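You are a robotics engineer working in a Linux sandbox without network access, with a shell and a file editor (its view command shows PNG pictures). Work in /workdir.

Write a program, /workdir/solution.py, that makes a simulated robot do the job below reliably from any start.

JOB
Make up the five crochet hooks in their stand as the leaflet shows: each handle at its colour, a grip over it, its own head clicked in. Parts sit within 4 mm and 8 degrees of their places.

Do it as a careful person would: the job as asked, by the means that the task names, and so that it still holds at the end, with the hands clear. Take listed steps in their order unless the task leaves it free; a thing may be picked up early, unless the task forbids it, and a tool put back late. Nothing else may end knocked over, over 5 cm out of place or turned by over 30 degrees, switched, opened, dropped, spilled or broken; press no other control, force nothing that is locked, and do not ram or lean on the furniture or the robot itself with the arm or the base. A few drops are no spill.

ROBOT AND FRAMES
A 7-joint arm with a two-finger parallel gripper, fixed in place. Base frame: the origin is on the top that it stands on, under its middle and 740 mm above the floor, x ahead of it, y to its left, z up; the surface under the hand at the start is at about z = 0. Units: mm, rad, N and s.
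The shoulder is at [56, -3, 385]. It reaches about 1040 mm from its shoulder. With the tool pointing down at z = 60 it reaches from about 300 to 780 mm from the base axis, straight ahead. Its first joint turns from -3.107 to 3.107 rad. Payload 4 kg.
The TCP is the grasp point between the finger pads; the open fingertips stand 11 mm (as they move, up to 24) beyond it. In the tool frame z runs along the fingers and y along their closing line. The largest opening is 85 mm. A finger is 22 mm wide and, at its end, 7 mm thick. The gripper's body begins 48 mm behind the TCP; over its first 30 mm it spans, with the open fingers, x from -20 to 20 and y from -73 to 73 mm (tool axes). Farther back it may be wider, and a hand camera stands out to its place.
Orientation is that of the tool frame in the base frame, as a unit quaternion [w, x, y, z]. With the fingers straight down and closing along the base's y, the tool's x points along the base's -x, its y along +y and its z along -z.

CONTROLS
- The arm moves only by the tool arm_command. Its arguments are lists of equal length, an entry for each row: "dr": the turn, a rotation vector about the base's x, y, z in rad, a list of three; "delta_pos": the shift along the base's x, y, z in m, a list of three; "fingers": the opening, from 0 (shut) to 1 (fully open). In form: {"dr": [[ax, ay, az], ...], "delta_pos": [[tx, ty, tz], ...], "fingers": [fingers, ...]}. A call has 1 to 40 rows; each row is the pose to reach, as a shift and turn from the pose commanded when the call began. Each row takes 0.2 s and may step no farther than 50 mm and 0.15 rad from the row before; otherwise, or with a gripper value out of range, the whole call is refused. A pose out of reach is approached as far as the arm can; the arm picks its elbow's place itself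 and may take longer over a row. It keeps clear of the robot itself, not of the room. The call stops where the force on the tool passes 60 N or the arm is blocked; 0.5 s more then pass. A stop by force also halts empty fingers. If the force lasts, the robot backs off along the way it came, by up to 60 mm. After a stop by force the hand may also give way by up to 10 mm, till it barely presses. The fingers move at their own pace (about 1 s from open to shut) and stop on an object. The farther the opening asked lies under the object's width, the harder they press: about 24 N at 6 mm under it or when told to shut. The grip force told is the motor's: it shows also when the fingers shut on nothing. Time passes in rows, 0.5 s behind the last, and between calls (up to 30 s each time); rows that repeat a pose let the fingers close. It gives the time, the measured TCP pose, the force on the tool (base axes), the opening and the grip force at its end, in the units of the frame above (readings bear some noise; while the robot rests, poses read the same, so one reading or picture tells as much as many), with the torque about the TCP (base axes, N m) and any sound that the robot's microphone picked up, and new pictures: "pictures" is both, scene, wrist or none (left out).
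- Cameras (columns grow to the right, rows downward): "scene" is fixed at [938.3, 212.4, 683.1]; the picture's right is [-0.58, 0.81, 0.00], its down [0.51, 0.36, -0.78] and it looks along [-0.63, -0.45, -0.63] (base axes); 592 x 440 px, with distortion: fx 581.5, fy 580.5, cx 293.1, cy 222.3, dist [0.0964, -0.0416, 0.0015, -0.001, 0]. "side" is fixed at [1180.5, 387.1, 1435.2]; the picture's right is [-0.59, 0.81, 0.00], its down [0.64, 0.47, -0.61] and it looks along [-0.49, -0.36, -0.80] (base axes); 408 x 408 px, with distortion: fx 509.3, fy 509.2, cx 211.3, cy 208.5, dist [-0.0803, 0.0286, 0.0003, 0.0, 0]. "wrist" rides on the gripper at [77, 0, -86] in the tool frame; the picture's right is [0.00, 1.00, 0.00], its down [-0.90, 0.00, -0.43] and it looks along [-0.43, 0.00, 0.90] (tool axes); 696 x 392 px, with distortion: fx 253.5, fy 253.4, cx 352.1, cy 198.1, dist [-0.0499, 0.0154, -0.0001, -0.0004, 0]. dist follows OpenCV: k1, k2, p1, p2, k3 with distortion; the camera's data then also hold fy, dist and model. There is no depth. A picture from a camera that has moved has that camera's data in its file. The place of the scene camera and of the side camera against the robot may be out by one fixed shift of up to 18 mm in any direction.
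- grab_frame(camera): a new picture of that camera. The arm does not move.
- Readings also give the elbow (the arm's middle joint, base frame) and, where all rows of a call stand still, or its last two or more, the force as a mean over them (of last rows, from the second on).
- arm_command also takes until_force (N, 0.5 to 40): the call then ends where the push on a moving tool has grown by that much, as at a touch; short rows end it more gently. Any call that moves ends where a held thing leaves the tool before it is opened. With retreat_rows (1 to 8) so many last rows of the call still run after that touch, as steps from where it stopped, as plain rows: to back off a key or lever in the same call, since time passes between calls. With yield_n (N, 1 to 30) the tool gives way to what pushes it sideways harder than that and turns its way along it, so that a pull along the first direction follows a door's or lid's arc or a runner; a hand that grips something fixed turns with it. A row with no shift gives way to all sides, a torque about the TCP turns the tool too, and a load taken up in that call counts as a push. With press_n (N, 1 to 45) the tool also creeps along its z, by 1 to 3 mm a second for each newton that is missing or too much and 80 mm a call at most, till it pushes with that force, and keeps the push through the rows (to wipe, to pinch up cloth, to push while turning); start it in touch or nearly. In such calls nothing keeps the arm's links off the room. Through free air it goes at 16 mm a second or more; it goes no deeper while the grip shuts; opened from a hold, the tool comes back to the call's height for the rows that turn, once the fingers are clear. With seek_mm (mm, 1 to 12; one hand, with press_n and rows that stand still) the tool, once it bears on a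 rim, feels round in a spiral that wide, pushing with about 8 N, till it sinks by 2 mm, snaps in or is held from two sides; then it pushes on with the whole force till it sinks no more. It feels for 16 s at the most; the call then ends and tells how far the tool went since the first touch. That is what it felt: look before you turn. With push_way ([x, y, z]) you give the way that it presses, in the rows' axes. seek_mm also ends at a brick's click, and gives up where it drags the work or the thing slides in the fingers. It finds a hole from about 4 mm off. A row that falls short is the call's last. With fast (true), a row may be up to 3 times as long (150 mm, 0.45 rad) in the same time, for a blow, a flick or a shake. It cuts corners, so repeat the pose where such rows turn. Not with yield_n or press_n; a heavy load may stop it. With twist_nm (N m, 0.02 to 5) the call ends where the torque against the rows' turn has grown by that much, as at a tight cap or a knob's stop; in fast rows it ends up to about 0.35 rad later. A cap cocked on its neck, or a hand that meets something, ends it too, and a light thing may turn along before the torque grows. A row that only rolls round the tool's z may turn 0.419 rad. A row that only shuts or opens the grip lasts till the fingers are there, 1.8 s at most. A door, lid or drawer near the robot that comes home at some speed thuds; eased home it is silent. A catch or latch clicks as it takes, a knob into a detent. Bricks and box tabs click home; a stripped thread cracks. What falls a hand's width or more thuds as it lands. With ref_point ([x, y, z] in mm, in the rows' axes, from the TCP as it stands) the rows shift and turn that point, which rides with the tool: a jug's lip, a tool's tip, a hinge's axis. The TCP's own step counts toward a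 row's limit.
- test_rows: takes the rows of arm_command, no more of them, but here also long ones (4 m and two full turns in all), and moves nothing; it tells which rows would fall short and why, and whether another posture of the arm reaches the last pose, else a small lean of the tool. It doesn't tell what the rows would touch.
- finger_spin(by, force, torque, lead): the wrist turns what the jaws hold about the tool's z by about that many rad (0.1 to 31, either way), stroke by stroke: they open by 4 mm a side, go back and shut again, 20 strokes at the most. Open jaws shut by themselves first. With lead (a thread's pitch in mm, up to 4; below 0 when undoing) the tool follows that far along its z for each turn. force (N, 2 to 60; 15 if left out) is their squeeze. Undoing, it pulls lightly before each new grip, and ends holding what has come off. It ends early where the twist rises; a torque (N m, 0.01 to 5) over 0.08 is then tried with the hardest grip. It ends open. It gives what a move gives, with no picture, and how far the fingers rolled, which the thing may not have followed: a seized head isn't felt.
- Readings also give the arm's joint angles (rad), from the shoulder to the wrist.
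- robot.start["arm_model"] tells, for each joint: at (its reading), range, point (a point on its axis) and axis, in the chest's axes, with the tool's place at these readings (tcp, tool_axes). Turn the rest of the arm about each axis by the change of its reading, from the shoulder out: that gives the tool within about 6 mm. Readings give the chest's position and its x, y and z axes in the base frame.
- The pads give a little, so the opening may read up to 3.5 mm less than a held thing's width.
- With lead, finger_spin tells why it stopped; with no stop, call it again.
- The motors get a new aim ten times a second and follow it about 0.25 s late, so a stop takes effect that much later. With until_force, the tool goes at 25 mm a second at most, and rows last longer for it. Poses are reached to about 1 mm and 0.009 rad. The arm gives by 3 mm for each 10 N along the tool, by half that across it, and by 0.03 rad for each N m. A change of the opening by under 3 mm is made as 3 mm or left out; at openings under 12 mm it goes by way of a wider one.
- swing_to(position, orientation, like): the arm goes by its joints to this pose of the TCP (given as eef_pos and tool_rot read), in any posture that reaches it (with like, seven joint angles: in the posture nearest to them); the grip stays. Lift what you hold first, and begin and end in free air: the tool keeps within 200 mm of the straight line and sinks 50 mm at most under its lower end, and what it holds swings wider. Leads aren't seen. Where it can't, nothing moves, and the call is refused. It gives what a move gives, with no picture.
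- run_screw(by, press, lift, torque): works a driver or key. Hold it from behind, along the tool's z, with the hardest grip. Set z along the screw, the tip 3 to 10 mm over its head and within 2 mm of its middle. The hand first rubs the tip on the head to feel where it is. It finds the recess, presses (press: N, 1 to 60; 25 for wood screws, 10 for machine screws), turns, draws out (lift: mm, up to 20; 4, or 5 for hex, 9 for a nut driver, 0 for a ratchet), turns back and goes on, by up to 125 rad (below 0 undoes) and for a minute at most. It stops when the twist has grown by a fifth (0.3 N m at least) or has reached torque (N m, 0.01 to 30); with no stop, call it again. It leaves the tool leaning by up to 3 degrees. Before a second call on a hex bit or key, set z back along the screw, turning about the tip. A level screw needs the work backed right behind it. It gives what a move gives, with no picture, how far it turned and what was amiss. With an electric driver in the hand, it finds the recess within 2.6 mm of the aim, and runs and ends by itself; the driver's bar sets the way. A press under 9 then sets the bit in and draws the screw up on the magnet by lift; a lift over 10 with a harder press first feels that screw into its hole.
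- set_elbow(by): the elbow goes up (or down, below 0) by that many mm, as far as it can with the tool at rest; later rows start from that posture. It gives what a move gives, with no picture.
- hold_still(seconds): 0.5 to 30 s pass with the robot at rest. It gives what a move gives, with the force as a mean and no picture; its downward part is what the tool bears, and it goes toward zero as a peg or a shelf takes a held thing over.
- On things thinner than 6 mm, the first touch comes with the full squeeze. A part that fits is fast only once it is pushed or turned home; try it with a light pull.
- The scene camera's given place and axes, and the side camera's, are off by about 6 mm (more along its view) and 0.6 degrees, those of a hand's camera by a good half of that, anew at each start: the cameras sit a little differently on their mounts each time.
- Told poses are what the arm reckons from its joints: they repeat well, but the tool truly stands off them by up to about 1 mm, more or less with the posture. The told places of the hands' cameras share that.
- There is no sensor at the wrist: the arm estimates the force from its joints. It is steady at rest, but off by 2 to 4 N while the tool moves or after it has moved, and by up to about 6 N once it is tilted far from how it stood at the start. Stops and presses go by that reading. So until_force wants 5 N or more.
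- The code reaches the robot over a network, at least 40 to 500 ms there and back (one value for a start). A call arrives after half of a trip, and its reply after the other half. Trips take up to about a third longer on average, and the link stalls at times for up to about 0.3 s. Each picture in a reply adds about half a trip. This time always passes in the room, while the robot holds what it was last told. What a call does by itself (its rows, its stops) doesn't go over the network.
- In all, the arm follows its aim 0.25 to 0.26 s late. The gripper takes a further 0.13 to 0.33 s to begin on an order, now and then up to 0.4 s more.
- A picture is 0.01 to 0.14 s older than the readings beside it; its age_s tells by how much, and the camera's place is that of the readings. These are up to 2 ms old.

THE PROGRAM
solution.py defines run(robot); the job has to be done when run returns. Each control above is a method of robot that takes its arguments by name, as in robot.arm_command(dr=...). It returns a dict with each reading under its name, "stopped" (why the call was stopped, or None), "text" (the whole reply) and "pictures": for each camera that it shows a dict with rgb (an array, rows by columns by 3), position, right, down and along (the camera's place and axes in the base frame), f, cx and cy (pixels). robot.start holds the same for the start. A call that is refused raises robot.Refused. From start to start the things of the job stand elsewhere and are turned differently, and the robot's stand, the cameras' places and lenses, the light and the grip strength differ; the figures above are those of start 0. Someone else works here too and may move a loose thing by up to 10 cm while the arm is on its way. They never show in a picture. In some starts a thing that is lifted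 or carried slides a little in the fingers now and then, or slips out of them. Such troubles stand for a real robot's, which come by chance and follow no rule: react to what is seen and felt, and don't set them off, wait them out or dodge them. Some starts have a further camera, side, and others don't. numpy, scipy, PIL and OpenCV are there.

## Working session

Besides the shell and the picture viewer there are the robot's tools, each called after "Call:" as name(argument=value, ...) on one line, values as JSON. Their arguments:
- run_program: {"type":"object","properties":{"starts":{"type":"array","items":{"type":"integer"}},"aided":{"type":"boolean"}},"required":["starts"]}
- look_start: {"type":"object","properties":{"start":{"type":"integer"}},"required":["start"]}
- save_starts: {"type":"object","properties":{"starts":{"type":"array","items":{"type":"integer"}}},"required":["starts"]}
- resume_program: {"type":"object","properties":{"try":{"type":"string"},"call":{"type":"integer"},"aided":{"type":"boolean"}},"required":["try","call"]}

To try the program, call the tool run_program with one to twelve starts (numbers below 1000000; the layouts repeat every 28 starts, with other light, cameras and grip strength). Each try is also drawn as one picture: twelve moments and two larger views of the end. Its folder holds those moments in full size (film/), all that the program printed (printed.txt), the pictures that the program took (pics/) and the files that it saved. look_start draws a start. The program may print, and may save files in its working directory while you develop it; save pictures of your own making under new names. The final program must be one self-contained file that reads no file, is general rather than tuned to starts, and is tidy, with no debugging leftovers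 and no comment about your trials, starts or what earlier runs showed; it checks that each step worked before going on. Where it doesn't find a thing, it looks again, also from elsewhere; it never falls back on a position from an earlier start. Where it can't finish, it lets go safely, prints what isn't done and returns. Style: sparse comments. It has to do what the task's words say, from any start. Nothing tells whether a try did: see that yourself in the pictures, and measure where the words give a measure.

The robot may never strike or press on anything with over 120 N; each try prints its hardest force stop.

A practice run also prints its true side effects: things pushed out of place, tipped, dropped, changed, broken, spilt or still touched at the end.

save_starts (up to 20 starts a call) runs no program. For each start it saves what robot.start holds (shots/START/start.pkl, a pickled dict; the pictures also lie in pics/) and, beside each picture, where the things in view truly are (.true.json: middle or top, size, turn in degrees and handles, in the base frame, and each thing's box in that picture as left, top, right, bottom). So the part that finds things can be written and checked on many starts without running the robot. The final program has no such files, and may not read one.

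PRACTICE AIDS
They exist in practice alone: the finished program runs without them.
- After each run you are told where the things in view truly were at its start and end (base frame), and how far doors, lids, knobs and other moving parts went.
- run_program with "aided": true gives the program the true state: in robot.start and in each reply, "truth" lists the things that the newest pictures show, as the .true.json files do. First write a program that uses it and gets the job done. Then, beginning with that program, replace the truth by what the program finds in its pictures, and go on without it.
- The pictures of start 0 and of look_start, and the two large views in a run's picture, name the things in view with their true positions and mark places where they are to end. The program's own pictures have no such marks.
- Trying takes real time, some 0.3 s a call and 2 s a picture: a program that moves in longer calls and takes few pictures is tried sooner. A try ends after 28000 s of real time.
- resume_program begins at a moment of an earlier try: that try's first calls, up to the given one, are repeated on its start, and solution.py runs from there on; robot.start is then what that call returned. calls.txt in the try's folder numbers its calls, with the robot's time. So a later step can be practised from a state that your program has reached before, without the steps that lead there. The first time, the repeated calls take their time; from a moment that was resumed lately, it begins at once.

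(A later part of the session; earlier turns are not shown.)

```bash
cd /workdir; ls; wc -l src/*.py; cat mk.py
```

```text
_all.py
cal.pkl
cam.py
ds.py
exp1.py
exp2.py
hd.py
held.pkl
kin.py
lg.sh
lib0.py
mk.py
mont.py
pics
runs
shots
solution.py
src
start0
t1.py
t10.py
t11.py
t2.py
t3.py
t4.py
t5.py
t6.py
t7.py
t8.py
t9.py
tr.py
v
  262 src/a_base.py
  402 src/b_see.py
  151 src/c_move.py
  579 src/d_job.py
   31 src/dev.py
 1425 total
"""import the concatenated sources as a module"""
import glob,types,sys
def source(dev=True):
    files=sorted(glob.glob('/workdir/src/[a-z]_*.py'))
    parts=[open(f).read() for f in files]
    if dev: parts.insert(1,'\n\n'+open('/workdir/src/dev.py').read())
    s=''.join(parts)
    if not dev: s=''.join(l for l in s.splitlines(True) if not l.rstrip().endswith('# DEV'))
    return s
def load():
    open('/workdir/_all.py','w').write(source())
    import importlib; importlib.invalidate_caches()
    return importlib.import_module('_all')
if __name__=='__main__':
    s=source(dev='final' not in sys.argv)
    for a in sys.argv[1:]:
        if a.endswith('.py'): s+='\n\n'+open(a).read()
    open('/workdir/solution.py','w').write(s)
```

```bash
cd /workdir; cat src/a_base.py
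```

```text
"""Makes up five crochet hooks in their stand: handles, then grips, then heads."""
import copy
import itertools

import cv2
import numpy as np
from scipy.ndimage import maximum_filter1d, uniform_filter1d
from scipy.optimize import least_squares
from scipy.spatial.transform import Rotation

# Lengths are in mm and angles in rad. Colours are in the order of the stand's labels.
COLOURS = ("green", "red", "blue", "purple", "yellow")
UP = np.array([0.0, 0.0, 1.0])


def turn(vector):
    return Rotation.from_rotvec(vector).as_matrix()


def about(axis, angle):
    """Rotation matrices about x, y or z (0, 1, 2) for an array of angles."""
    return turn(np.asarray(angle, float).reshape(-1, 1) * np.eye(3)[axis]).reshape(np.shape(angle) + (3, 3))


def tool_frame(heading, tilt):
    """The camera looks toward heading; a positive tilt lowers the camera's side."""
    return about(2, heading) @ about(1, np.pi - np.asarray(tilt))


def wrap(angle):
    return (angle + np.pi) % (2 * np.pi) - np.pi


def at(xy, z):
    return np.array([xy[0], xy[1], z], float)


def unit(v):
    return v / np.maximum(np.linalg.norm(v, axis=-1, keepdims=True), 1e-9)


def ramp(value, low, high):
    return np.clip((value - low) / (high - low), 0, 1)


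def grid(*axes):
    return np.stack(np.meshgrid(*axes, indexing="ij"), -1).reshape(-1, len(axes))


def span(half, step):
    return np.arange(-round(half / step), round(half / step) + 1) * float(step)


def carry(pose, points):
    """Points of a thing's own frame in the base frame, for a pose (x, y, yaw) or an array of them."""
    pose = np.asarray(pose, float)
    return np.asarray(points, float) @ about(2, -pose[..., 2]) + (pose * (1, 1, 0))[..., None, :]


# ---------------------------------------------------------------- the hand

CAMERA_AT = np.array([76.8, 0.0, -86.6])
CAMERA_AXES = np.array([[0, 1, 0], [-0.9028, 0, -0.4301], [-0.4301, 0, 0.9028]])


def tip_reach(gap):
    """How far the fingertips stand beyond the TCP."""
    return np.sqrt(57.5 ** 2 - (gap / 2 - 5.7) ** 2) - 33.0


def finger_links(gap):
    """Each link of a finger: its ends in the tool's y and z, its radius and its half width."""
    h, e = gap / 2, tip_reach(gap)
    drive = 0.68 - 0.8 * gap / 85
    inner, outer = (h + 7.5, e - 44.5), (h + 25.5, e - 51)
    knuckle = (30.6 + 31.7 * np.cos(drive), -83.5 + 31.7 * np.sin(drive))
    return [((h + 4, e - 4), (h + 4, e - 34), 4, 11), ((h + 9, e - 22), (h + 10, e - 40), 5.5, 8),
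            (inner, outer, 6.5, 13.5), ((13.2, -77.5), inner, 6.5, 19.5),
            (outer, knuckle, 6.5, 13.5), (knuckle, (30.6, -83.5), 7, 13.5)]


def hand_solids(gap):
    """The parts of the hand that its own camera sees, each as the corners of a convex solid."""
    ring = np.exp(1j * np.pi / 4 * (np.arange(8) + 0.5)) * 1.06
    solids = [np.array(list(itertools.product((-20, 20), (-22, 22), (-80, -62))), float),
              np.array([(40 * c.real, 40 * c.imag, z) for c in ring for z in (-76, -100)])]
    for side in (-1, 1):
        h, e = gap / 2, tip_reach(gap)
        solids.append(np.array(list(itertools.product((-11, 11), (side * h, side * (h + 7.5)), (e, e - 38)))))
        for a, b, r, w in finger_links(gap)[1:]:
            solids.append(np.array([(x, side * (y + r * c.real), z + r * c.imag)
                                    for y, z in (a, b) for c in ring for x in (-w, w)]))
    return solids


def hand_balls(gap):
    """Balls (x, y, z, radius) in the tool frame that fill the hand, its camera and the wrist."""
    balls, links = [], finger_links(gap)
    links[0] = (np.subtract(links[0][0], (0, 6)),) + links[0][1:]  # the grasp itself keeps the very tips clear
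    for (a, b, r, w), side in itertools.product(links, (-1, 1)):
        count = int(np.hypot(*np.subtract(a, b)) / (1.5 * r)) + 2
        for (y, z), x in itertools.product(np.linspace(a, b, count), np.linspace(r - w, w - r, 2 + (w > 2 * r))):
            balls.append((x, side * y, z, r))
    balls += [(x, y, -68, 12) for x in (-9, 9) for y in (-15, 0, 15)]
    balls += [(0, 0, z, 42) for z in (-105, -130)] + [(0, 0, z, 50) for z in range(-165, -330, -35)]
    balls += [(82 + 0.9 * s, y, -96 + 0.43 * s, 18) for s in (-7, 7) for y in (-7, 7)]
    balls += [(55, 0, -115, 18), (-42, 0, -122, 26)] + [(60, y, -168, 26) for y in (-25, 25)]
    return np.array(balls, float)


# ---------------------------------------------------------------- the arm

class Kinematics:
    def __init__(self, start):
        model, chest = start["arm_model"], np.array(start["chest position"])
        self.rest, self.limits = np.array(model["at"]), np.array(model["range"])
        self.points, self.axes = np.array(model["point"]) + chest, unit(np.array(model["axis"]))
        self.tcp, self.frame = np.array(model["tcp"]) + chest, np.array(model["tool_axes"]).T
        self.shoulder = at(self.points[0], self.points[1][2])
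        self.upper, self.fore, self.hand = (np.linalg.norm(a - b) for a, b in (
            self.points[[1, 3]], self.points[[3, 5]], (self.points[5], self.tcp)))

    def bearing(self, p):
        return np.arctan2(p[1] - self.shoulder[1], p[0] - self.shoulder[0])

    def forward(self, q):
        frame, shift = np.eye(3), np.zeros(3)
        for point, axis, angle in zip(self.points, self.axes, q - self.rest):
            step = turn(axis * angle)
            shift, frame = shift + frame @ (point - step @ point), frame @ step
        return frame @ self.tcp + shift, frame @ self.frame

    def inverse(self, p, frame, flip=False):
        """Joint angles with the elbow up, and their least margin to a limit, for arrays of poses."""
        wrist = p - self.hand * frame[..., 2] - self.shoulder
        r, d = np.hypot(wrist[..., 0], wrist[..., 1]), np.linalg.norm(wrist, axis=-1)
        a, b = self.upper, self.fore
        q1 = np.arctan2(wrist[..., 1], wrist[..., 0])
        q2 = np.arctan2(r, wrist[..., 2]) - np.arccos(np.clip((a * a + d * d - b * b) / (2 * a * d), -1, 1))
        q4 = np.arccos(np.clip((d * d - a * a - b * b) / (2 * a * b), -1, 1))
        m = np.swapaxes(about(2, q1) @ about(1, q2 + q4), -1, -2) @ frame @ about(2, np.pi)
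        q5, q6 = -np.arctan2(m[..., 1, 2], m[..., 0, 2]), np.arccos(np.clip(m[..., 2, 2], -1, 1))
        q7 = -np.arctan2(m[..., 2, 1], -m[..., 2, 0])
        if flip:
            q5, q6, q7 = wrap(q5 + np.pi), -q6, wrap(q7 + np.pi)
        q = np.stack([q1, q2, 0 * q1, q4, q5, q6, q7], -1)
        margin = np.minimum(q - self.limits[:, 0], self.limits[:, 1] - q).min(-1)
        return q, np.minimum(margin, q4 - 0.22)


# ---------------------------------------------------------------- pictures

HUES = dict(green=113, red=0, blue=225, purple=265, yellow=43, wood=33)


def sample(image, pixels, outside=0.0):
    flat = np.asarray(pixels, np.float32).reshape(-1, 2)
    padded = np.resize(flat, (len(flat) // 1024 + 1, 1024, 2)) if len(flat) else np.zeros((1, 1, 2), np.float32)
    values = cv2.remap(image, padded, None, cv2.INTER_LINEAR, borderValue=(outside,) * 3)
    return values.reshape((-1,) + image.shape[2:])[:len(flat)].reshape(pixels.shape[:-1] + image.shape[2:])


class View:
    """A picture with its camera. fix corrects the camera's told place (mm) and axes (rad)."""

    def __init__(self, picture, fix=np.zeros(6), gap=None):
        self.rgb = np.asarray(picture["rgb"], np.float32)
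        self.light = (self.rgb / 255) ** 2.2
        u, _, vt = np.linalg.svd(np.array([picture[k] for k in ("right", "down", "along")], float))
        self.told_axes, self.told_place = u @ vt, np.array(picture["position"], float)
        self.focal = np.array([picture["f"], picture.get("fy", picture["f"])])
        self.centre = np.array([picture["cx"], picture["cy"]])
        self.dist = np.array(picture.get("dist", np.zeros(5)), float)
        self.gap, self.cache = gap, {}
        self.refit(fix)

    def refit(self, fix):
        self.axes = turn(fix[3:]) @ self.told_axes
        self.place = self.told_place + fix[:3] @ self.told_axes
        self.cache.pop("hand", None)
        return self

    def project(self, points):
        local = (points - self.place) @ self.axes.T
        depth = np.maximum(local[..., 2], 1.0)
        x, y = local[..., 0] / depth, local[..., 1] / depth
        r2 = np.minimum(x * x + y * y, 1.5 * np.sum((self.centre / self.focal) ** 2))
        k1, k2, p1, p2, k3 = self.dist
        scale = 1 + r2 * (k1 + r2 * (k2 + r2 * k3))
        bent = np.stack([x * scale + 2 * p1 * x * y + p2 * (r2 + 2 * x * x),
                         y * scale + 2 * p2 * x * y + p1 * (r2 + 2 * y * y)], -1)
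        return bent * self.focal + self.centre

    def on_plane(self, pixels, z):
        matrix = np.array([[self.focal[0], 0, self.centre[0]], [0, self.focal[1], self.centre[1]], [0, 0, 1]])
        flat = cv2.undistortPoints(np.array(pixels, float).reshape(-1, 1, 2), matrix, self.dist)[:, 0]
        rays = np.c_[flat, np.ones(len(flat))] @ self.axes
        return self.place + rays * (z - self.place[2]) / np.minimum(rays[:, 2:], -1e-3)

    def tool(self):
        """The tool's pose, from the told pose of the camera that rides on it."""
        frame = self.told_axes.T @ CAMERA_AXES
        return self.told_place - frame @ CAMERA_AT, frame

    def imagined(self, p, frame, fix, gap):
        """The hand's camera as it would stand at another pose of the tool."""
        view = copy.copy(self)
        view.told_axes, view.told_place, view.cache, view.gap = CAMERA_AXES @ frame.T, p + frame @ CAMERA_AT, {}, gap
        return view.refit(fix)

    def paint(self, mask, points, grow=0):
        points = points[(points - self.place) @ self.axes[2] > 5]
        if len(points) < 3:
            return
        outline = cv2.convexHull(np.clip(self.project(points) * 16, -3e4, 3e4).astype(np.int32))
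        cv2.fillConvexPoly(mask, outline, 1, shift=4)
        if grow:
            cv2.polylines(mask, [outline], True, 1, 2 * grow, shift=4)

    def masked(self, solids, grow):
        mask = np.zeros(self.rgb.shape[:2], np.float32)
        for solid in solids:
            self.paint(mask, solid, grow)
        return mask

    def hand_mask(self):
        if "hand" not in self.cache:
            tcp, frame = self.tool()
            self.cache["hand"] = self.masked([] if self.gap is None else [
                solid @ frame.T + tcp for solid in hand_solids(self.gap)], 2)
        return self.cache["hand"]

    def colours(self):
        """Hue, saturation and brightness, all against the grey of the top."""
        if "hsv" not in self.cache:
            rgb = cv2.GaussianBlur(self.rgb, (0, 0), 0.6)
            some = rgb[::4, ::4].reshape(-1, 3)
            grey = some[(some.min(1) > np.maximum(70, 0.78 * some.max(1))) & (some.max(1) < 252)]
            grey = np.vstack([grey, np.full(3, 180, np.float32)])
            r, g, b = cv2.split(rgb / np.median(grey / grey.mean(1, keepdims=True), 0))
            high, low = np.maximum(np.maximum(r, g), b), np.minimum(np.minimum(r, g), b)
            hue = np.degrees(np.arctan2(1.732 * (g - b), 2 * r - g - b))
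            self.cache["hsv"] = hue, (high - low) / (high + 10), (high + 4) / np.median(grey)
        return self.cache["hsv"]

    def tint(self, name):
        """How well each pixel fits a colour, from 0 to 1."""
        if name not in self.cache:
            hue, saturation, brightness = self.colours()
            if name == "black":
                fit = ramp(np.log(brightness), np.log(0.52), np.log(0.24)) * ramp(saturation, 0.38, 0.22)
            elif name == "deep":
                fit = ramp(np.log(brightness), np.log(0.6), np.log(0.06))
            elif name == "ink":
                fit = ramp(saturation, 0.13, 0.3)
            else:
                fit = ramp(abs((hue - HUES[name] + 180) % 360 - 180), 24, 12)
                fit *= ramp(saturation, *((0.52, 0.68) if name == "yellow" else (0.14, 0.36)))
                if name == "wood":
                    fit *= ramp(saturation, 0.72, 0.6)
            self.cache[name] = fit.astype(np.float32)
        return self.cache[name]
```

```bash
cd /workdir; cat src/b_see.py
```

```text
# ---------------------------------------------------------------- fitting outlines to edges
# An outline is an array of marks. Each mark is a point, a point a hair farther along, and one a hair outside.

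HAIR = 0.1


def marks(points, along, outward):
    points = np.asarray(points, float)
    return np.stack([points, points + HAIR * np.asarray(along), points + HAIR * np.asarray(outward)], 1)


def facing(pixels):
    """The outward normals of marks that are given as pixels."""
    normals = unit(pixels[:, 1] - pixels[:, 0])[:, ::-1] * (1, -1)
    return normals * np.sign(np.sum(normals * (pixels[:, 2] - pixels[:, 0]), 1, keepdims=True))


def snap(view, pixels, tint, hidden, reach):
    """For each mark the nearby edge where the tint ends: its pixel, the normal, and a weight from 0 to 1."""
    normals, steps = facing(pixels), span(reach + 2, 0.5)
    line = pixels[:, :1] + normals[:, None] * steps[:, None]
    light, inside = sample(view.light, line), sample(tint, line)
    change = np.linalg.norm(light[:, 6:-2] - light[:, 2:-6] + light[:, 5:-3] - light[:, 3:-5], axis=2)
    contrast = np.linalg.norm(np.sqrt(light[:, 7:-1]) - np.sqrt(light[:, 1:-7]), axis=2)
    gate = ramp(inside[:, :-8] - inside[:, 8:], 0.05, 0.35)
    gate *= sample(hidden, line[:, 2:-6], 1.0) + sample(hidden, line[:, 6:-2], 1.0) == 0
    gate[:, 1:-1] *= (change[:, 1:-1] >= change[:, :-2]) & (change[:, 1:-1] >= change[:, 2:])
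    worth = np.sqrt(contrast) * gate * np.exp(-0.5 * (steps[4:-4] / (0.8 * reach)) ** 2)
    rows, best = np.arange(len(line)), worth[:, 1:-1].argmax(1) + 1
    before, top, after = (change[rows, best + k] for k in (-1, 0, 1))
    offset = steps[4:-4][best] + 0.25 * (after - before) / np.maximum(2 * top - before - after, 1e-6)
    weight = gate[rows, best] * ramp(contrast[rows, best], 0.02, 0.2)
    return pixels[:, 0] + normals * np.clip(offset, -reach, reach)[:, None], normals, weight


def settle(sights, guess, spread, reaches, home=None):
    """Moves the unknowns until outlines lie on edges; gives them, and the share of open marks that found one.

    sights(unknowns) lists (view, outline, tint, hidden, draw), where draw(unknowns, points) gives pixels.
    """
    x, spread = np.array(guess, float), np.array(spread, float)
    home = x.copy() if home is None else home
    for reach in reaches:
        matches, count = [], 0
        for view, outline, tint, hidden, draw in sights(x):
            if len(outline):
                pixels = draw(x, outline)
                edge, normals, weight = snap(view, pixels, tint, hidden, reach)
                count += np.sum(sample(hidden, pixels[:, 0], 1.0) == 0)
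                matches.append([draw] + [a[weight > 0] for a in (outline[:, 0], edge, normals, weight)])
        weights = np.concatenate([m[4] for m in matches] + [np.zeros(0)])
        if not len(weights):
            return x, 0.0

        def errors(x):
            return np.concatenate([np.sum((draw(x, points) - edge) * normals, 1)
                                   for draw, points, edge, normals, _ in matches])

        error = errors(x)
        slopes = np.stack([errors(x + nudge) - error for nudge in np.diag(0.01 * spread)], 1) * 100
        step = np.zeros(len(x))
        for _ in range(6):
            trust = weights / (1 + ((error + slopes @ step) / (0.3 * reach)) ** 2)
            step = -np.linalg.solve(slopes.T * trust @ slopes + np.eye(len(x)),
                                    slopes.T @ (trust * error) + (x - home) / spread)
        x = x + step * spread
    return x, np.sum((abs(errors(x)) < 0.9) * np.minimum(3 * weights, 1)) / max(count, 10)


# ---------------------------------------------------------------- the stand

STAND, PITCH, HOLE_FLOOR = np.array([135.0, 36.0, 34.0]), 52.0, 12.0
HOLES = np.array([(PITCH * k, 0, STAND[2]) for k in range(-2, 3)])
LABELS, LABEL = HOLES - (0, 24.0, 0), np.array([18.0, 9.0])
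LABEL_RIM = np.r_[grid([-12, -4, 4, 12], [-7, 7], [0]), grid([-14, 14], [0], [0])]


def rectangle(middle, half, step, sides=((1, 0), (-1, 0), (0, 1), (0, -1))):
    outline = [np.zeros((0, 3, 3))]
    for out in np.array([(u, v, 0) for u, v in sides], float):
        along, size = np.cross(UP, out), at(half, 0)
        shares = span(abs(along) @ size - 0.5 * step - 1, step)[:, None]
        outline.append(marks(middle + out * size + shares * along, along, out))
    return np.concatenate(outline)


def stand_score(view, poses, hidden):
    """How much the picture looks like the stand at each pose, from about 0 to 1."""
    def mean(name, points):
        pixels = view.project(carry(poses, points))
        shown = 1 - sample(hidden, pixels, 1.0)
        return (np.sum(sample(view.tint(name), pixels) * shown, -1) + 0.2) / (shown.sum(-1) + 1)

    labels = np.array([mean(colour, LABEL_RIM + label) for colour, label in zip(COLOURS, LABELS)])
    wood = np.r_[grid(span(130, 26), [14, 28], [STAND[2]]), grid(span(130, 52), [-24.5], [STAND[2]]) + (26, 0, 0)]
    return labels.mean(0) * (0.4 + 0.6 * mean("wood", wood[abs(wood[:, 0]) < 131]))


def labels_agree(view, pose, hidden):
    """The share of the labels in sight that have their colours."""
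    pixels = view.project(carry(pose, (LABELS[:, None] + LABEL_RIM).reshape(-1, 3))).reshape(5, -1, 2)
    shown = 1 - sample(hidden, pixels, 1.0)
    return np.sum([sample(view.tint(colour), p) for colour, p in zip(COLOURS, pixels)] * shown) / (shown.sum() + 1)


def find_stand(view, hidden, guesses=()):
    """The stand's likeliest pose in one picture, and its score."""
    spots = []
    for k, colour in enumerate(COLOURS[:4]):
        mask = cv2.morphologyEx(np.uint8(view.tint(colour) * (1 - hidden) > 0.4), cv2.MORPH_CLOSE, np.ones((3, 3)))
        _, _, stats, middles = cv2.connectedComponentsWithStats(mask)
        for blob in np.argsort(-stats[1:, 4])[:25] + 1:
            spots.append((k, view.on_plane(middles[blob], STAND[2])[0]))
    poses = list(guesses)
    for (i, a), (j, b) in itertools.combinations(spots, 2):
        if i < j and abs(np.linalg.norm(b - a) / (PITCH * (j - i)) - 1) < 0.25:
            yaw = np.arctan2(b[1] - a[1], b[0] - a[0])
            poses.append(at((a + b) / 2 - about(2, yaw) @ (LABELS[i] + LABELS[j]) / 2, yaw))
    if not poses:
        return None, 0.0
    poses = np.array(poses)
    for size in (4, 2, 1):
        poses = poses[np.argsort(-stand_score(view, poses, hidden))[:4]]
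        poses = (poses[:, None] + grid(span(2, 1), span(2, 1), span(0.02, 0.01)) * size).reshape(-1, 3)
    scores = stand_score(view, poses, hidden)
    return poses[scores.argmax()], scores.max()


def stand_sights(view, pose, hidden, draw):
    eye = (view.place - at(pose, 0)) @ about(2, pose[2])
    sides = [s for s in ((1, 0), (-1, 0), (0, 1), (0, -1)) if eye[:2] @ s < STAND[:2] @ np.abs(s)]
    labels = np.concatenate([rectangle(label, LABEL, 3) for label in LABELS[:4]])
    wood = view.tint("wood")
    return [(view, rectangle(STAND * UP, STAND - 0.25, 5, sides), wood, hidden, draw), (view, labels, 1 - wood, hidden, draw)]


def fit_stand(views, pose, masks):
    def drawer(view):
        return lambda x, points: view.project(points @ about(2, x[2]).T + at(x, 0))

    def sights(x):
        return [s for view, mask in zip(views, masks) for s in stand_sights(view, x, mask, drawer(view))]

    return settle(sights, pose, (5, 5, 0.05), (6, 4, 3, 2))


def calibrate(views, pose):
    """The hand camera's error on its mount, and the stand's pose, from pictures of the stand from several sides."""
    def drawer(view):
        return lambda x, points: view.refit(x[3:]).project(points @ about(2, x[2]).T + at(x, 0))

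    def sights(x):
        return [s for v in views for s in stand_sights(v.refit(x[3:]), x[:3], v.hand_mask(), drawer(v))]

    spread = np.array([20, 20, 0.1] + [4] * 3 + [0.008] * 3)
    home = np.r_[pose, np.zeros(6)]
    seen = []
    for view in views:
        rough, score = find_stand(view.refit(np.zeros(6)), view.hand_mask(), [pose])
        if score > 0.3:
            seen.append((drawer(view), view.project(carry(rough, LABELS[1:4]))))

    def errors(x):
        return np.concatenate([(draw(x, LABELS[1:4]) - pixels).ravel() for draw, pixels in seen] + [(x - home) / spread])

    x = least_squares(errors, home, x_scale=spread, loss="soft_l1").x
    x, share = settle(sights, x, spread, (5, 4, 3, 2, 2), home)
    for view in views:
        view.refit(x[3:])
    return x[3:], x[:3], share


# ---------------------------------------------------------------- the parts
# A profile lists (height over the foot, radius) for the length that has the part's own colour. bore is the radius
# of the opening in the top, and seams are the heights of other edges that run round the part.

SHAPES = dict(
    handle=dict(profile=[(18.3, 8), (46, 8), (46.3, 5.5), (85, 5.5), (85.8, 4.9)], bore=3.75, seams=(2.7, 46)),
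    grip=dict(profile=[(0, 9.9), (0.8, 10.7), (38.2, 10.7), (39, 9.9)], bore=6.3, seams=()),
    head=dict(profile=[(11.8, 7.8), (27.3, 7.8), (33, 1.5)], bore=0, seams=(27,)),
)
# Each part as plain cylinders (from, to, radius), with the head's pin and wire.
BULK = dict(handle=[(0, 46, 8), (46, 86, 5.5)], grip=[(0, 39, 10.8)], head=[(0, 12, 3), (12, 31, 8), (31, 68, 1.5)])


class Part:
    """A round part. Its frame has z along its axis, and a short y if the part is squashed.

    Under the height `sunk` it is hidden in what it stands in.
    """

    def __init__(self, kind, colour, foot, frame=np.eye(3), sunk=-1.0):
        self.kind, self.colour, self.foot, self.frame, self.sunk = kind, colour, np.array(foot, float), frame, sunk
        self.profile, self.bore = np.array(SHAPES[kind]["profile"], float), SHAPES[kind]["bore"]
        self.axis, self.top = frame[:, 2], self.profile[-1, 0]
        self.shown = max(sunk, self.profile[0, 0]), self.profile[self.profile[:, 1] > 4][-1, 0]
        self.middle = self.point(np.mean(self.shown))

    def __str__(self):
        return "a grip" if self.kind == "grip" else f"the {self.colour} {self.kind}"

    def point(self, height):
        return self.foot + self.axis * height

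    def moved(self, shift, frame=np.eye(3)):
        return Part(self.kind, self.colour, frame @ self.foot + shift, frame @ self.frame, self.sunk)

    def solids(self):
        return [self.placed(np.concatenate([circle(h, radius)[::2, 0] for h in (max(low, self.sunk), high)]))
                for low, high, radius in BULK[self.kind]]

    def balls(self):
        return np.array([(*self.point(h), radius) for low, high, radius in BULK[self.kind]
                         for h in np.linspace(low, high, int((high - low) / 10) + 2)])

    def posts(self):
        if self.axis[2] > 0.98:
            return [(*self.point(high)[:2], radius, self.point(high)[2]) for _, high, radius in BULK[self.kind]]
        return [(x, y, radius, z + radius) for x, y, z, radius in self.balls()]

    def nudged(self, x, pivot):
        """The part shifted by x[:3] and turned by x[3:] about a point of its axis, all in its own axes."""
        spin = turn(self.frame @ (x[3], x[4], 0))
        return self.moved(self.point(pivot) + self.frame @ x[:3] - spin @ self.point(pivot), spin)

    def placed(self, points):
        return points @ self.frame.T + self.foot

    def covers(self, points, eye):
        """Whether the lines of sight through points pass through the part; all in its own axes."""
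        line = points[:, None] + unit(points - eye)[:, None] * (span(9.5, 0.1) * abs(span(9.5, 0.1)))[:, None]
        radius = np.interp(line[..., 2], *self.profile.T, left=0, right=0) * (line[..., 2] > self.sunk)
        return (np.hypot(line[..., 0], line[..., 1]) < radius).any(1)

    def outline(self, view):
        """The marks of its silhouette in a picture, in its own axes."""
        eye = np.linalg.solve(self.frame, view.place - self.foot)
        toward, found = np.arctan2(eye[1], eye[0]), []
        for (h0, r0), (h1, r1) in zip(self.profile, self.profile[1:]):
            if h1 - h0 > 2:
                slope, heights = (r1 - r0) / (h1 - h0), np.arange(h0 + 1, h1, 2.0)[:, None]
                touch = (r0 + slope * (eye[2] - h0)) / max(np.hypot(*eye[:2]), 1e-6)
                for side in (-1, 1) if abs(touch) < 1 else ():
                    out = about(2, toward + side * np.arccos(touch))[:, 0]
                    found.append(marks(out * (r0 + slope * (heights - h0)) + heights * UP, UP + slope * out, out))
        found = np.concatenate(found + [circle(h, r) for h, r in self.profile])
        found = found[found[:, 0, 2] > self.sunk + 0.5]
        return found[~self.covers(found[:, 2], eye)]

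    def sights(self, view, hidden, draw):
        sights = [(view, self.outline(view), view.tint(self.colour), hidden, draw)]
        if self.bore and unit(view.place - self.point(self.top)) @ self.axis > 0.5:
            sights.append((view, circle(self.top, self.bore), view.tint("deep"), hidden, draw))
        return sights


def circle(height, radius):
    out = about(2, np.linspace(0, 2 * np.pi, int(3 * radius) + 6, endpoint=False))[..., 0]
    return marks(out * radius + height * UP, np.cross(UP, out), out)


def fit_part(part, views, masks, spread, pivot, reaches=(4, 3, 2, 2)):
    """The part moved onto its edges in the pictures, and the share of its outline that was found."""
    def drawer(view):
        return lambda x, points: view.project(part.nudged(x, pivot).placed(points))

    def sights(x):
        return [s for view, mask in zip(views, masks) for s in part.nudged(x, pivot).sights(view, mask, drawer(view))]

    x, share = settle(sights, np.zeros(5), spread, reaches)
    return part.nudged(x, pivot), share


def slide(part, view):
    """How far a held part has slid up along its axis, from the picture along its middle, and how well it shows."""
    sight = unit(part.middle - view.place) * np.linalg.norm(part.middle - view.place)
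    across, turns = part.frame[:, 1], span(0.45, 0.002)
    aside = np.array([-3.5, -2.5, 2.5, 3.5] if part.kind == "head" else [-1.5, -0.5, 0.5, 1.5])
    line = view.place + turn(turns[:, None] * across) @ sight
    pixels = view.project(line[:, None] + aside[:, None] * across)
    light, tint = (sample(image, pixels).mean(1) for image in (view.light, view.tint(part.colour)))
    change = np.linalg.norm(np.gradient(light, axis=0), axis=1)
    contrast = np.linalg.norm(np.roll(light, -3, 0) ** 0.5 - np.roll(light, 3, 0) ** 0.5, axis=1)
    edge = (change / (maximum_filter1d(change, 11) + 1e-6)) ** 2 * ramp(contrast, 0.015, 0.08)
    tint = uniform_filter1d(tint, 7)
    onset, slides = np.roll(tint, -7) - np.roll(tint, 7), span(18, 0.25)

    def sighted(heights, side):
        radii = np.sqrt(np.maximum(np.interp(heights, *part.profile.T) ** 2 - aside[-2:].mean() ** 2, 0))
        rays = part.point((slides[:, None] + heights)[..., None]) + side * radii[:, None] * part.frame[:, 0] - view.place
        return np.arctan2(np.cross(sight, rays) @ across, rays @ sight)

    heights = np.minimum(part.profile[:, 0], part.shown[1] + 4)
    corners = np.c_[sighted(heights, 1), sighted(heights, -1)]
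    score = (np.interp(corners.min(1), turns, (0.5 + edge) * ramp(onset, 0.05, 0.5))
             + np.interp(corners.max(1), turns, (0.5 + edge) * ramp(-onset, 0.05, 0.5)))
    seams = sighted(np.array(SHAPES[part.kind]["seams"]), -np.sign(sight @ part.frame[:, 0]))
    score += 0.7 * np.interp(seams, turns, edge).sum(1)
    best, steady = np.argmax(score - 0.02 * abs(slides)), score[abs(slides) <= 0.75].max()
    return (slides[best], score[best]) if score[best] > steady + 0.45 + 0.03 * abs(slides[best]) else (0.0, steady)


def likeness(part, feet, axes, views, masks):
    """For many places of a part, how much it stands out there in the pictures, from about 0 to 1."""
    heights = np.linspace(part.shown[0] + 2, part.shown[1] - 2, 5)
    radii = np.interp(heights, *part.profile.T)[:, None]
    middles = feet[:, None] + axes[:, None] * heights[:, None]
    total, weights = 0, 0.02
    for view, mask in zip(views, masks):
        sight = middles[:, 2:3] - view.place
        distance = np.linalg.norm(sight, axis=2, keepdims=True)
        side = unit(np.cross(axes[:, None], sight))
        ahead, margin = unit(np.cross(sight, side)), 1.5 + 2.2 * distance / view.focal[0]
        facing_eye = abs(np.sum(axes[:, None] * sight, 2, keepdims=True)) / distance
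        end = ahead * (facing_eye * radii.max() + margin + 2 * np.sqrt(1.0001 - facing_eye ** 2))
        wide = side * (np.maximum(radii, facing_eye ** 8 * radii.max()) + margin)
        groups = (np.concatenate([middles + 0.55 * side * radii, middles - 0.55 * side * radii], 1),
                  np.concatenate([middles[:, ::2] + wide[:, ::2], middles[:, ::2] - wide[:, ::2]]
                                 + [middles[:, :1] - end, middles[:, -1:] + end] * 2, 1))
        means, seen = [], 1
        for points in groups:
            pixels = view.project(points)
            shown = 1 - sample(mask, pixels, 1.0)
            means.append(np.sum(sample(view.tint(part.colour), pixels) * shown, 1) / (shown.sum(1) + 1e-3))
            seen = seen * shown.mean(1)
        weight = seen * ramp(distance[:, 0, 0], 900, 0) ** 2
        total, weights = total + weight * (means[0] - means[1]), weights + weight
    return total / weights


def upright(axis, across=None):
    """A frame with z along axis, and y level or as near to `across` as can be."""
    across = np.cross(UP, axis + (1e-6, 0, 0)) if across is None else across
    x = unit(np.cross(across, axis))
    return np.stack([x, np.cross(axis, x), axis], 1)


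def candidates(part, middles, axes, views, masks, count):
    """The likeliest few poses of a part, with its middle at one of the points and along one of the axes."""
    centre, fits, shown = np.mean(part.shown), 0, 0.1
    for view, mask in zip(views, masks):
        pixels = view.project(middles)
        free = 1 - sample(mask, pixels, 1.0)
        fits, shown = fits + free * sample(view.tint(part.colour), pixels), shown + free
    middles = middles[fits > 0.35 * shown]
    middles, axes = np.repeat(middles, len(axes), 0), np.tile(axes, (len(middles), 1))
    scores, found = likeness(part, middles - centre * axes, axes, views, masks), []
    while len(found) < count and len(scores) and scores.max() > 0.25:
        k = scores.argmax()
        found.append(Part(part.kind, part.colour, middles[k] - centre * axes[k], upright(axes[k]), part.sunk))
        scores[np.linalg.norm(middles - middles[k], axis=1) < 17] = 0
    return found


# ---------------------------------------------------------------- the leaflet

LEAN, LEAFLET = np.radians(30), (420.0, 300.0)
# The drawn stands of its six panels: (across, up the sheet) of the left and the right end.
DRAWINGS = np.array([[(-197, 204), (-77, 187)], [(-59, 180), (62, 162)], [(75, 180), (195, 162)],
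                     [(-193, 47), (-78, 28)], [(-60, 66), (62, 46)], [(75, 65), (197, 65)]], float)


def leaflet_sheet(pose):
    u, s = grid(span(LEAFLET[0] / 2, 30), np.arange(0, LEAFLET[1] + 1, 30)).T
    return carry(pose, np.c_[u, s * np.sin(LEAN), s * np.cos(LEAN)])


def leaflet_score(poses, views):
    def on_sheet(drawings, shares, rises):
        u, s = np.concatenate([drawings[:, 0] + k * (drawings[:, 1] - drawings[:, 0]) + (0, rise)
                               for k in shares for rise in rises]).T
        return carry(poses, np.c_[u, s * np.sin(LEAN), s * np.cos(LEAN)])

    ink = on_sheet(DRAWINGS, (0.07, 0.5, 0.93), (-5, 5))
    paper = np.concatenate([on_sheet(DRAWINGS, (0.2, 0.8), (-23,)), on_sheet(DRAWINGS[[0, 5]], (0.2, 0.8), (26,)),
                            on_sheet(DRAWINGS, (-0.06, 1.06), (0,))], 1)
    total = 0
    for view in views:
        means, seen = [], 1
        for points in (ink, paper):
            pixels = view.project(points)
            shown = 1 - sample(view.hand_mask(), pixels, 1.0)
            means.append(np.sum(sample(view.tint("ink"), pixels) * shown, 1) / (shown.sum(1) + 1))
            seen = np.minimum(seen, shown.mean(1))
        total = total + seen * (means[0] - 1.3 * means[1])
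    return total


def find_leaflet(views, poses):
    for size in (4, 2, 1):
        poses = poses[np.argsort(-leaflet_score(poses, views))[:10]]
        poses = (poses[:, None] + grid(span(4, 2), span(4, 2), span(0.02, 0.01)) * size).reshape(-1, 3)
    scores = leaflet_score(poses, views)
    return poses[scores.argmax()], scores.max()


def leaflet_guesses(stand):
    across, back, yaw = grid(span(260, 20), np.arange(50, 300, 14), np.arange(0, 2 * np.pi, 0.11)).T
    c, s = np.cos(yaw), np.sin(yaw)
    return np.c_[stand[0] + c * across - s * back, stand[1] + s * across + c * back, yaw]
```

```bash
cd /workdir; cat src/c_move.py; cat src/dev.py; cat exp2.py; cat lg.sh
```

```text
# ---------------------------------------------------------------- moving

class Trouble(Exception):
    """A step did not work."""


ROBOT_POSTS, ROBOT_PLATE = [(60, 0, 52, 460), (-50, 175, 45, 1500)], (15, 45, 0, 106, 172, 101)


class Room:
    """What the hand must keep off: the top, posts (x, y, radius, top), boxes (pose, half sizes, top), the leaflet."""

    def __init__(self, posts, boxes, leaflet):
        self.posts, self.boxes, self.leaflet = ROBOT_POSTS + posts, [ROBOT_PLATE] + boxes, leaflet

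    def clearance(self, balls, p, frame):
        """The least distance of the balls from all that, for arrays of tool poses."""
        points = (balls[:, :3] @ np.swapaxes(frame, -1, -2) + p[..., None, :]).astype(np.float32)
        x, y, z = np.moveaxis(points, -1, 0)

        def beyond(aside, above):
            return np.hypot(np.maximum(aside, 0), np.maximum(above, 0)) + np.minimum(np.maximum(aside, above), 0)

        def local(cx, cy, yaw):
            c, s = np.float32(np.cos(yaw)), np.float32(np.sin(yaw))
            return (x - cx) * c + (y - cy) * s, (y - cy) * c - (x - cx) * s

        least = z
        for cx, cy, radius, top in np.array(self.posts, np.float32):
            least = np.minimum(least, beyond(np.hypot(x - cx, y - cy) - radius, z - top))
        for cx, cy, yaw, half_u, half_v, top in np.array(self.boxes, np.float32):
            u, v = local(cx, cy, yaw)
            least = np.minimum(least, beyond(beyond(abs(u) - half_u, abs(v) - half_v), z - top))
        if self.leaflet is not None:
            u, v = local(*np.float32(self.leaflet))
            wedge = np.maximum(np.maximum(z * np.sin(LEAN) - v * np.cos(LEAN), v - 200), z - LEAFLET[1] * np.cos(LEAN))
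            least = np.minimum(least, beyond(abs(u) - LEAFLET[0] / 2, wedge) - 6)
        return (least - balls[:, 3]).min(-1)


class Arm:
    """The robot's controls, by absolute poses. p and frame are the pose last commanded."""

    def __init__(self, robot):
        self.robot, self.reply, self.model = robot, robot.start, Kinematics(robot.start)
        self.opening = 85.0
        self.resync()

    @property
    def here(self):
        return np.array(self.reply["eef_pos"], float)

    @property
    def gap(self):
        return self.reply["finger_gap"]

    def resync(self):
        w, x, y, z = self.reply["tool_rot"]
        self.p, self.frame = self.here, Rotation.from_quat([x, y, z, w]).as_matrix()

    def rows(self, p, frame, step, rest):
        shift, spin = p - self.p, Rotation.from_matrix(frame @ self.frame.T).as_rotvec()
        count = int(max(np.linalg.norm(shift) / step, np.linalg.norm(spin) / 0.12)) + 1
        shares = np.minimum(np.arange(1, count + rest + 1) / count, 1)[:, None]
        return dict(dr=(shares * spin).tolist(), delta_pos=(shares * shift / 1000).tolist(),
                    fingers=[self.opening / 85] * len(shares))

    def move(self, p=None, frame=None, step=40, rest=0, picture=False, **options):
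        """A straight move; tells whether it met something. A change in the grasp only interrupts it."""
        p = self.p if p is None else np.array(p, float)
        frame = self.frame if frame is None else frame
        for _ in range(3):
            self.reply = self.robot.arm_command(**self.rows(p, frame, step, rest + 2 * picture),
                                                pictures="wrist" if picture else "none", **options)
            trace("move", p.round(1), options, self.reply)  # DEV
            stopped = self.reply["stopped"] or ""
            if stopped or np.linalg.norm(self.here - p) > 12:
                self.resync()
            else:
                self.p, self.frame = p, frame
            if "left the tool" not in stopped:
                return bool(stopped)
        return False

    def can_reach(self, p):
        return "fall short" not in self.robot.test_rows(**self.rows(p, self.frame, 40, 0))["text"]

    def fingers(self, opening):
        self.opening = opening
        self.move()

    def posture(self, p, frame):
        """The joint angles for a pose, with the wrist as it is now where that has room; or None."""
        now = np.array(self.reply["joint angles"])
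        options = [self.model.inverse(p, frame, flip) for flip in (False, True)]
        options = [(np.abs(q - now).max() + 3 * (abs(q[4]) > 2) + 10 * max(0, 0.15 - margin), k, q)
                   for k, (q, margin) in enumerate(options) if margin > 0.01]
        return min(options)[2] if options else None

    def swing(self, p, frame, q):
        x, y, z, w = Rotation.from_matrix(frame).as_quat()
        self.reply = self.robot.swing_to(position=list(map(float, p)), orientation=[w, x, y, z], like=q.tolist())
        self.p, self.frame = np.array(p, float), frame
        trace("swing", self.p.round(1), q.round(2), self.reply)  # DEV
        if self.reply["stopped"] or np.linalg.norm(self.here - p) > 8:
            self.resync()
            raise Trouble("the arm did not get to where it was sent")

    def travel(self, p, frame, room, balls):
        """Goes to a pose by the joints, rising first as far as it takes for the way to be clear."""
        refusals = 0
        for floor in np.arange(0, 300, 45) + min(p[2], self.p[2]):
            if self.p[2] < floor - 1:
                self.move(at(self.p, floor))
            goal = at(p, max(p[2], floor))
            now, then = np.array(self.reply["joint angles"]), self.posture(goal, frame)
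            if then is None or refusals == 2:
                break
            way = np.linspace(now, then, 4 + int(abs(then - now).max() / 0.06))
            places, frames = map(np.array, zip(*map(self.model.forward, way)))
            free = room.clearance(balls, places, frames)
            if free.min() < min(18, free[-1] - 1, max(free[0] - 1, 10)):
                continue
            legs = int(abs(then - now)[:6].max() / 0.9) + 1
            try:
                for q in np.linspace(now, then, legs + 1)[1:-1]:
                    self.swing(*self.model.forward(q), q)
                self.swing(goal, frame, then)
            except self.robot.Refused as refusal:
                log("refused", refusal, goal, now, then)  # DEV
                refusals += 1
                continue
            if goal[2] > p[2]:
                self.move(p)
            return
        raise Trouble("the arm finds no way there")

    def strain(self, p, frames, rises):
        """What it costs the arm to hold these poses and to go straight up from them; infinite where it can't."""
        best = np.full(len(p), np.inf)
        now = np.array(self.reply["joint angles"])
        for flip in (False, True):
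            q, margin = self.model.inverse(p + np.array(rises)[:, None, None] * UP, frames, flip)
            margin, bend = margin.min(0), abs(q[..., 5]).min(0)
            swivel = np.ptp(q[..., [4, 6]], axis=0).max(-1)
            cost = (2 * ramp(margin, 0.35, 0.05) ** 2 + 2 * ramp(bend, 0.5, 0.15) ** 2 + swivel
                    + 0.06 * abs(q[-1] - now).max(-1) + 0.5 * ramp(abs(q[0, :, 4]), 1, 2))
            best = np.minimum(best, np.where((margin > 0.05) & (bend > 0.15) & (swivel < 1), cost, np.inf))
        return best
import pickle, time
_LOG = [None]
def log(*a):
    if _LOG[0] is None: _LOG[0] = open('log.txt', 'w')
    with np.printoptions(suppress=True, precision=2, linewidth=200):
        print(*a, file=_LOG[0], flush=True)
def trace(tag, a, b, L):
    extra = {k: v for k, v in L.items() if not k.startswith('stopped') and k not in ('mean force','text','t','eef_pos','tool_rot','force','ft_torque','finger_gap','gripper_force','joint angles','elbow','chest position','chest axes','truth','pictures',"joints allow a turn about the tool's z of")}
    log('   .', L['t'], tag, a, b if len(b) else '', '->', L['eef_pos'], (L['stopped'] or '')[:200], 'F', L['force'], 'gap', L['finger_gap'], extra or '', 'q', np.round(L['joint angles'], 2))
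def keep(name, obj):
    pickle.dump(obj, open(name + '.pkl', 'wb'))
_N = [0]
def keepview(job):
    _N[0] += 1
    r = job.arm.reply
    pickle.dump(dict(pic=dict(r['pictures']['wrist']), gap=r['finger_gap'], fix=job.fix, t=r['t'], stand=job.stand, truth=r.get('truth'),
                     held=job.held and (job.held.kind, job.held.colour, job.held.foot, job.held.frame), fitted=set(job.fitted)), open('view%03d.pkl' % _N[0], 'wb'))
    log('VIEW', _N[0])
_S = [0]
def show(job, view, part, mask, half=50, scale=4):
    _S[0] += 1
    cx, cy = np.clip(np.round(view.project(part.middle)), 0, (696, 392)).astype(int); x0, y0 = cx - half, cy - half
    rgb = 255 * (view.rgb / 255) ** 0.75
    rgb[cv2.morphologyEx(mask, cv2.MORPH_GRADIENT, np.ones((2, 2))) > 0] *= (0.7, 1.2, 1.2)
    im = cv2.copyMakeBorder(rgb, half, half, half, half, cv2.BORDER_CONSTANT)[cy:cy + 2 * half, cx:cx + 2 * half]
    im = np.clip(cv2.resize(im, None, fx=scale, fy=scale, interpolation=cv2.INTER_CUBIC), 0, 255).astype(np.uint8)
    for _, o, *_ in part.sights(view, mask, None):
        for p in view.project(part.placed(o[:, 0])):
            q = (p - (x0, y0) + 0.5) * scale - 0.5
            if abs(q).max() < 5000: cv2.circle(im, tuple(np.round(q * 16).astype(int).tolist()), 12, (255, 255, 255), -1, cv2.LINE_AA, 4)
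    cv2.imwrite('show%03d_v%03d.jpg' % (_S[0], _N[0]), im[..., ::-1])
def _truth_held(job):
    r = job.arm.reply
    if job.held is None or not r.get('truth'): return None
    tcp, frame = job.view.tool()
    part = job.held.moved(tcp, frame)
    mid = part.point(dict(handle=43, grip=19.5, head=34)[part.kind])
    name = 'rubber grip' if part.kind == 'grip' else f'{part.colour} hook {part.kind}'
    c = [t for t in r['truth'] if t['name'] == name]
    if not c:
        log('TRUE not seen'); return None
    t = min(c, key=lambda t: np.linalg.norm(np.array(t['centre']) - mid))
    d = part.frame.T @ (np.array(t['centre']) - mid)
    log('TRUE', part.kind, 'off(part axes)', d.round(1), 'tilt', t['tilt'], 'pred tilt %.0f' % np.degrees(np.arccos(min(part.axis[2], 1))), 'yaw', t['yaw'], t['foot_top_z'], 'gap', r['finger_gap'], r['gripper_force'], 'BIG' * int(np.linalg.norm(d) > 1.8))
    return d
_keepview = keepview
def keepview(job):
    _keepview(job); _truth_held(job)
def _see_held(self, view):
    self.check_grasp()
    d = _truth_held(self)
    if d is not None and 1.8 < np.linalg.norm(d) < 30:
        self.held = self.held.moved(self.held.frame @ (d * (1, 0, 1)))
Job.see_held = _see_held
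_pick = Job.pick
def _pick2(self, part, ways):
    mv = self.arm.move
    def move(p=None, frame=None, step=40, **k):
        if self.held is not None and step == 8:
            self.look(); r = mv(p, frame, step=step, **k); self.look(); return r
        return mv(p, frame, step=step, **k)
    self.arm.move = move
    try: _pick(self, part, ways)
    finally: del self.arm.move
    self.look()
Job.pick = _pick2
_work = Job.work
def _work2(self):
    self.begin()
    setbacks = 0
    while setbacks < 4 and self.missing():
        kind, near = self.missing()[0][0], None
        try:
            choice = self.choose(kind)
            if choice is None:
                setbacks += 2
                raise Trouble(f"no {kind} is to be had")
            part, k, ways = choice
            self.pick(part, ways)
            self.fit(k)
        except Trouble as trouble:
            log("TROUBLE", trouble)
            setbacks += 1
            near = self.arm.here
            self.back_off()
            self.look_round(near)
Job.work = _work2
#!/bin/bash
# lg.sh RUN [all]: short log
f=/workdir/runs/$1/log.txt
if [ "$2" = all ]; then sed -E "s/ q \[.*//" $f; else grep -E -v '^(VIEW|search)' $f | grep -E -v "^   \. .*(swing|move \[[^]]*\]  ->)" | sed -E "s/ q \[.*//"; fi
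```

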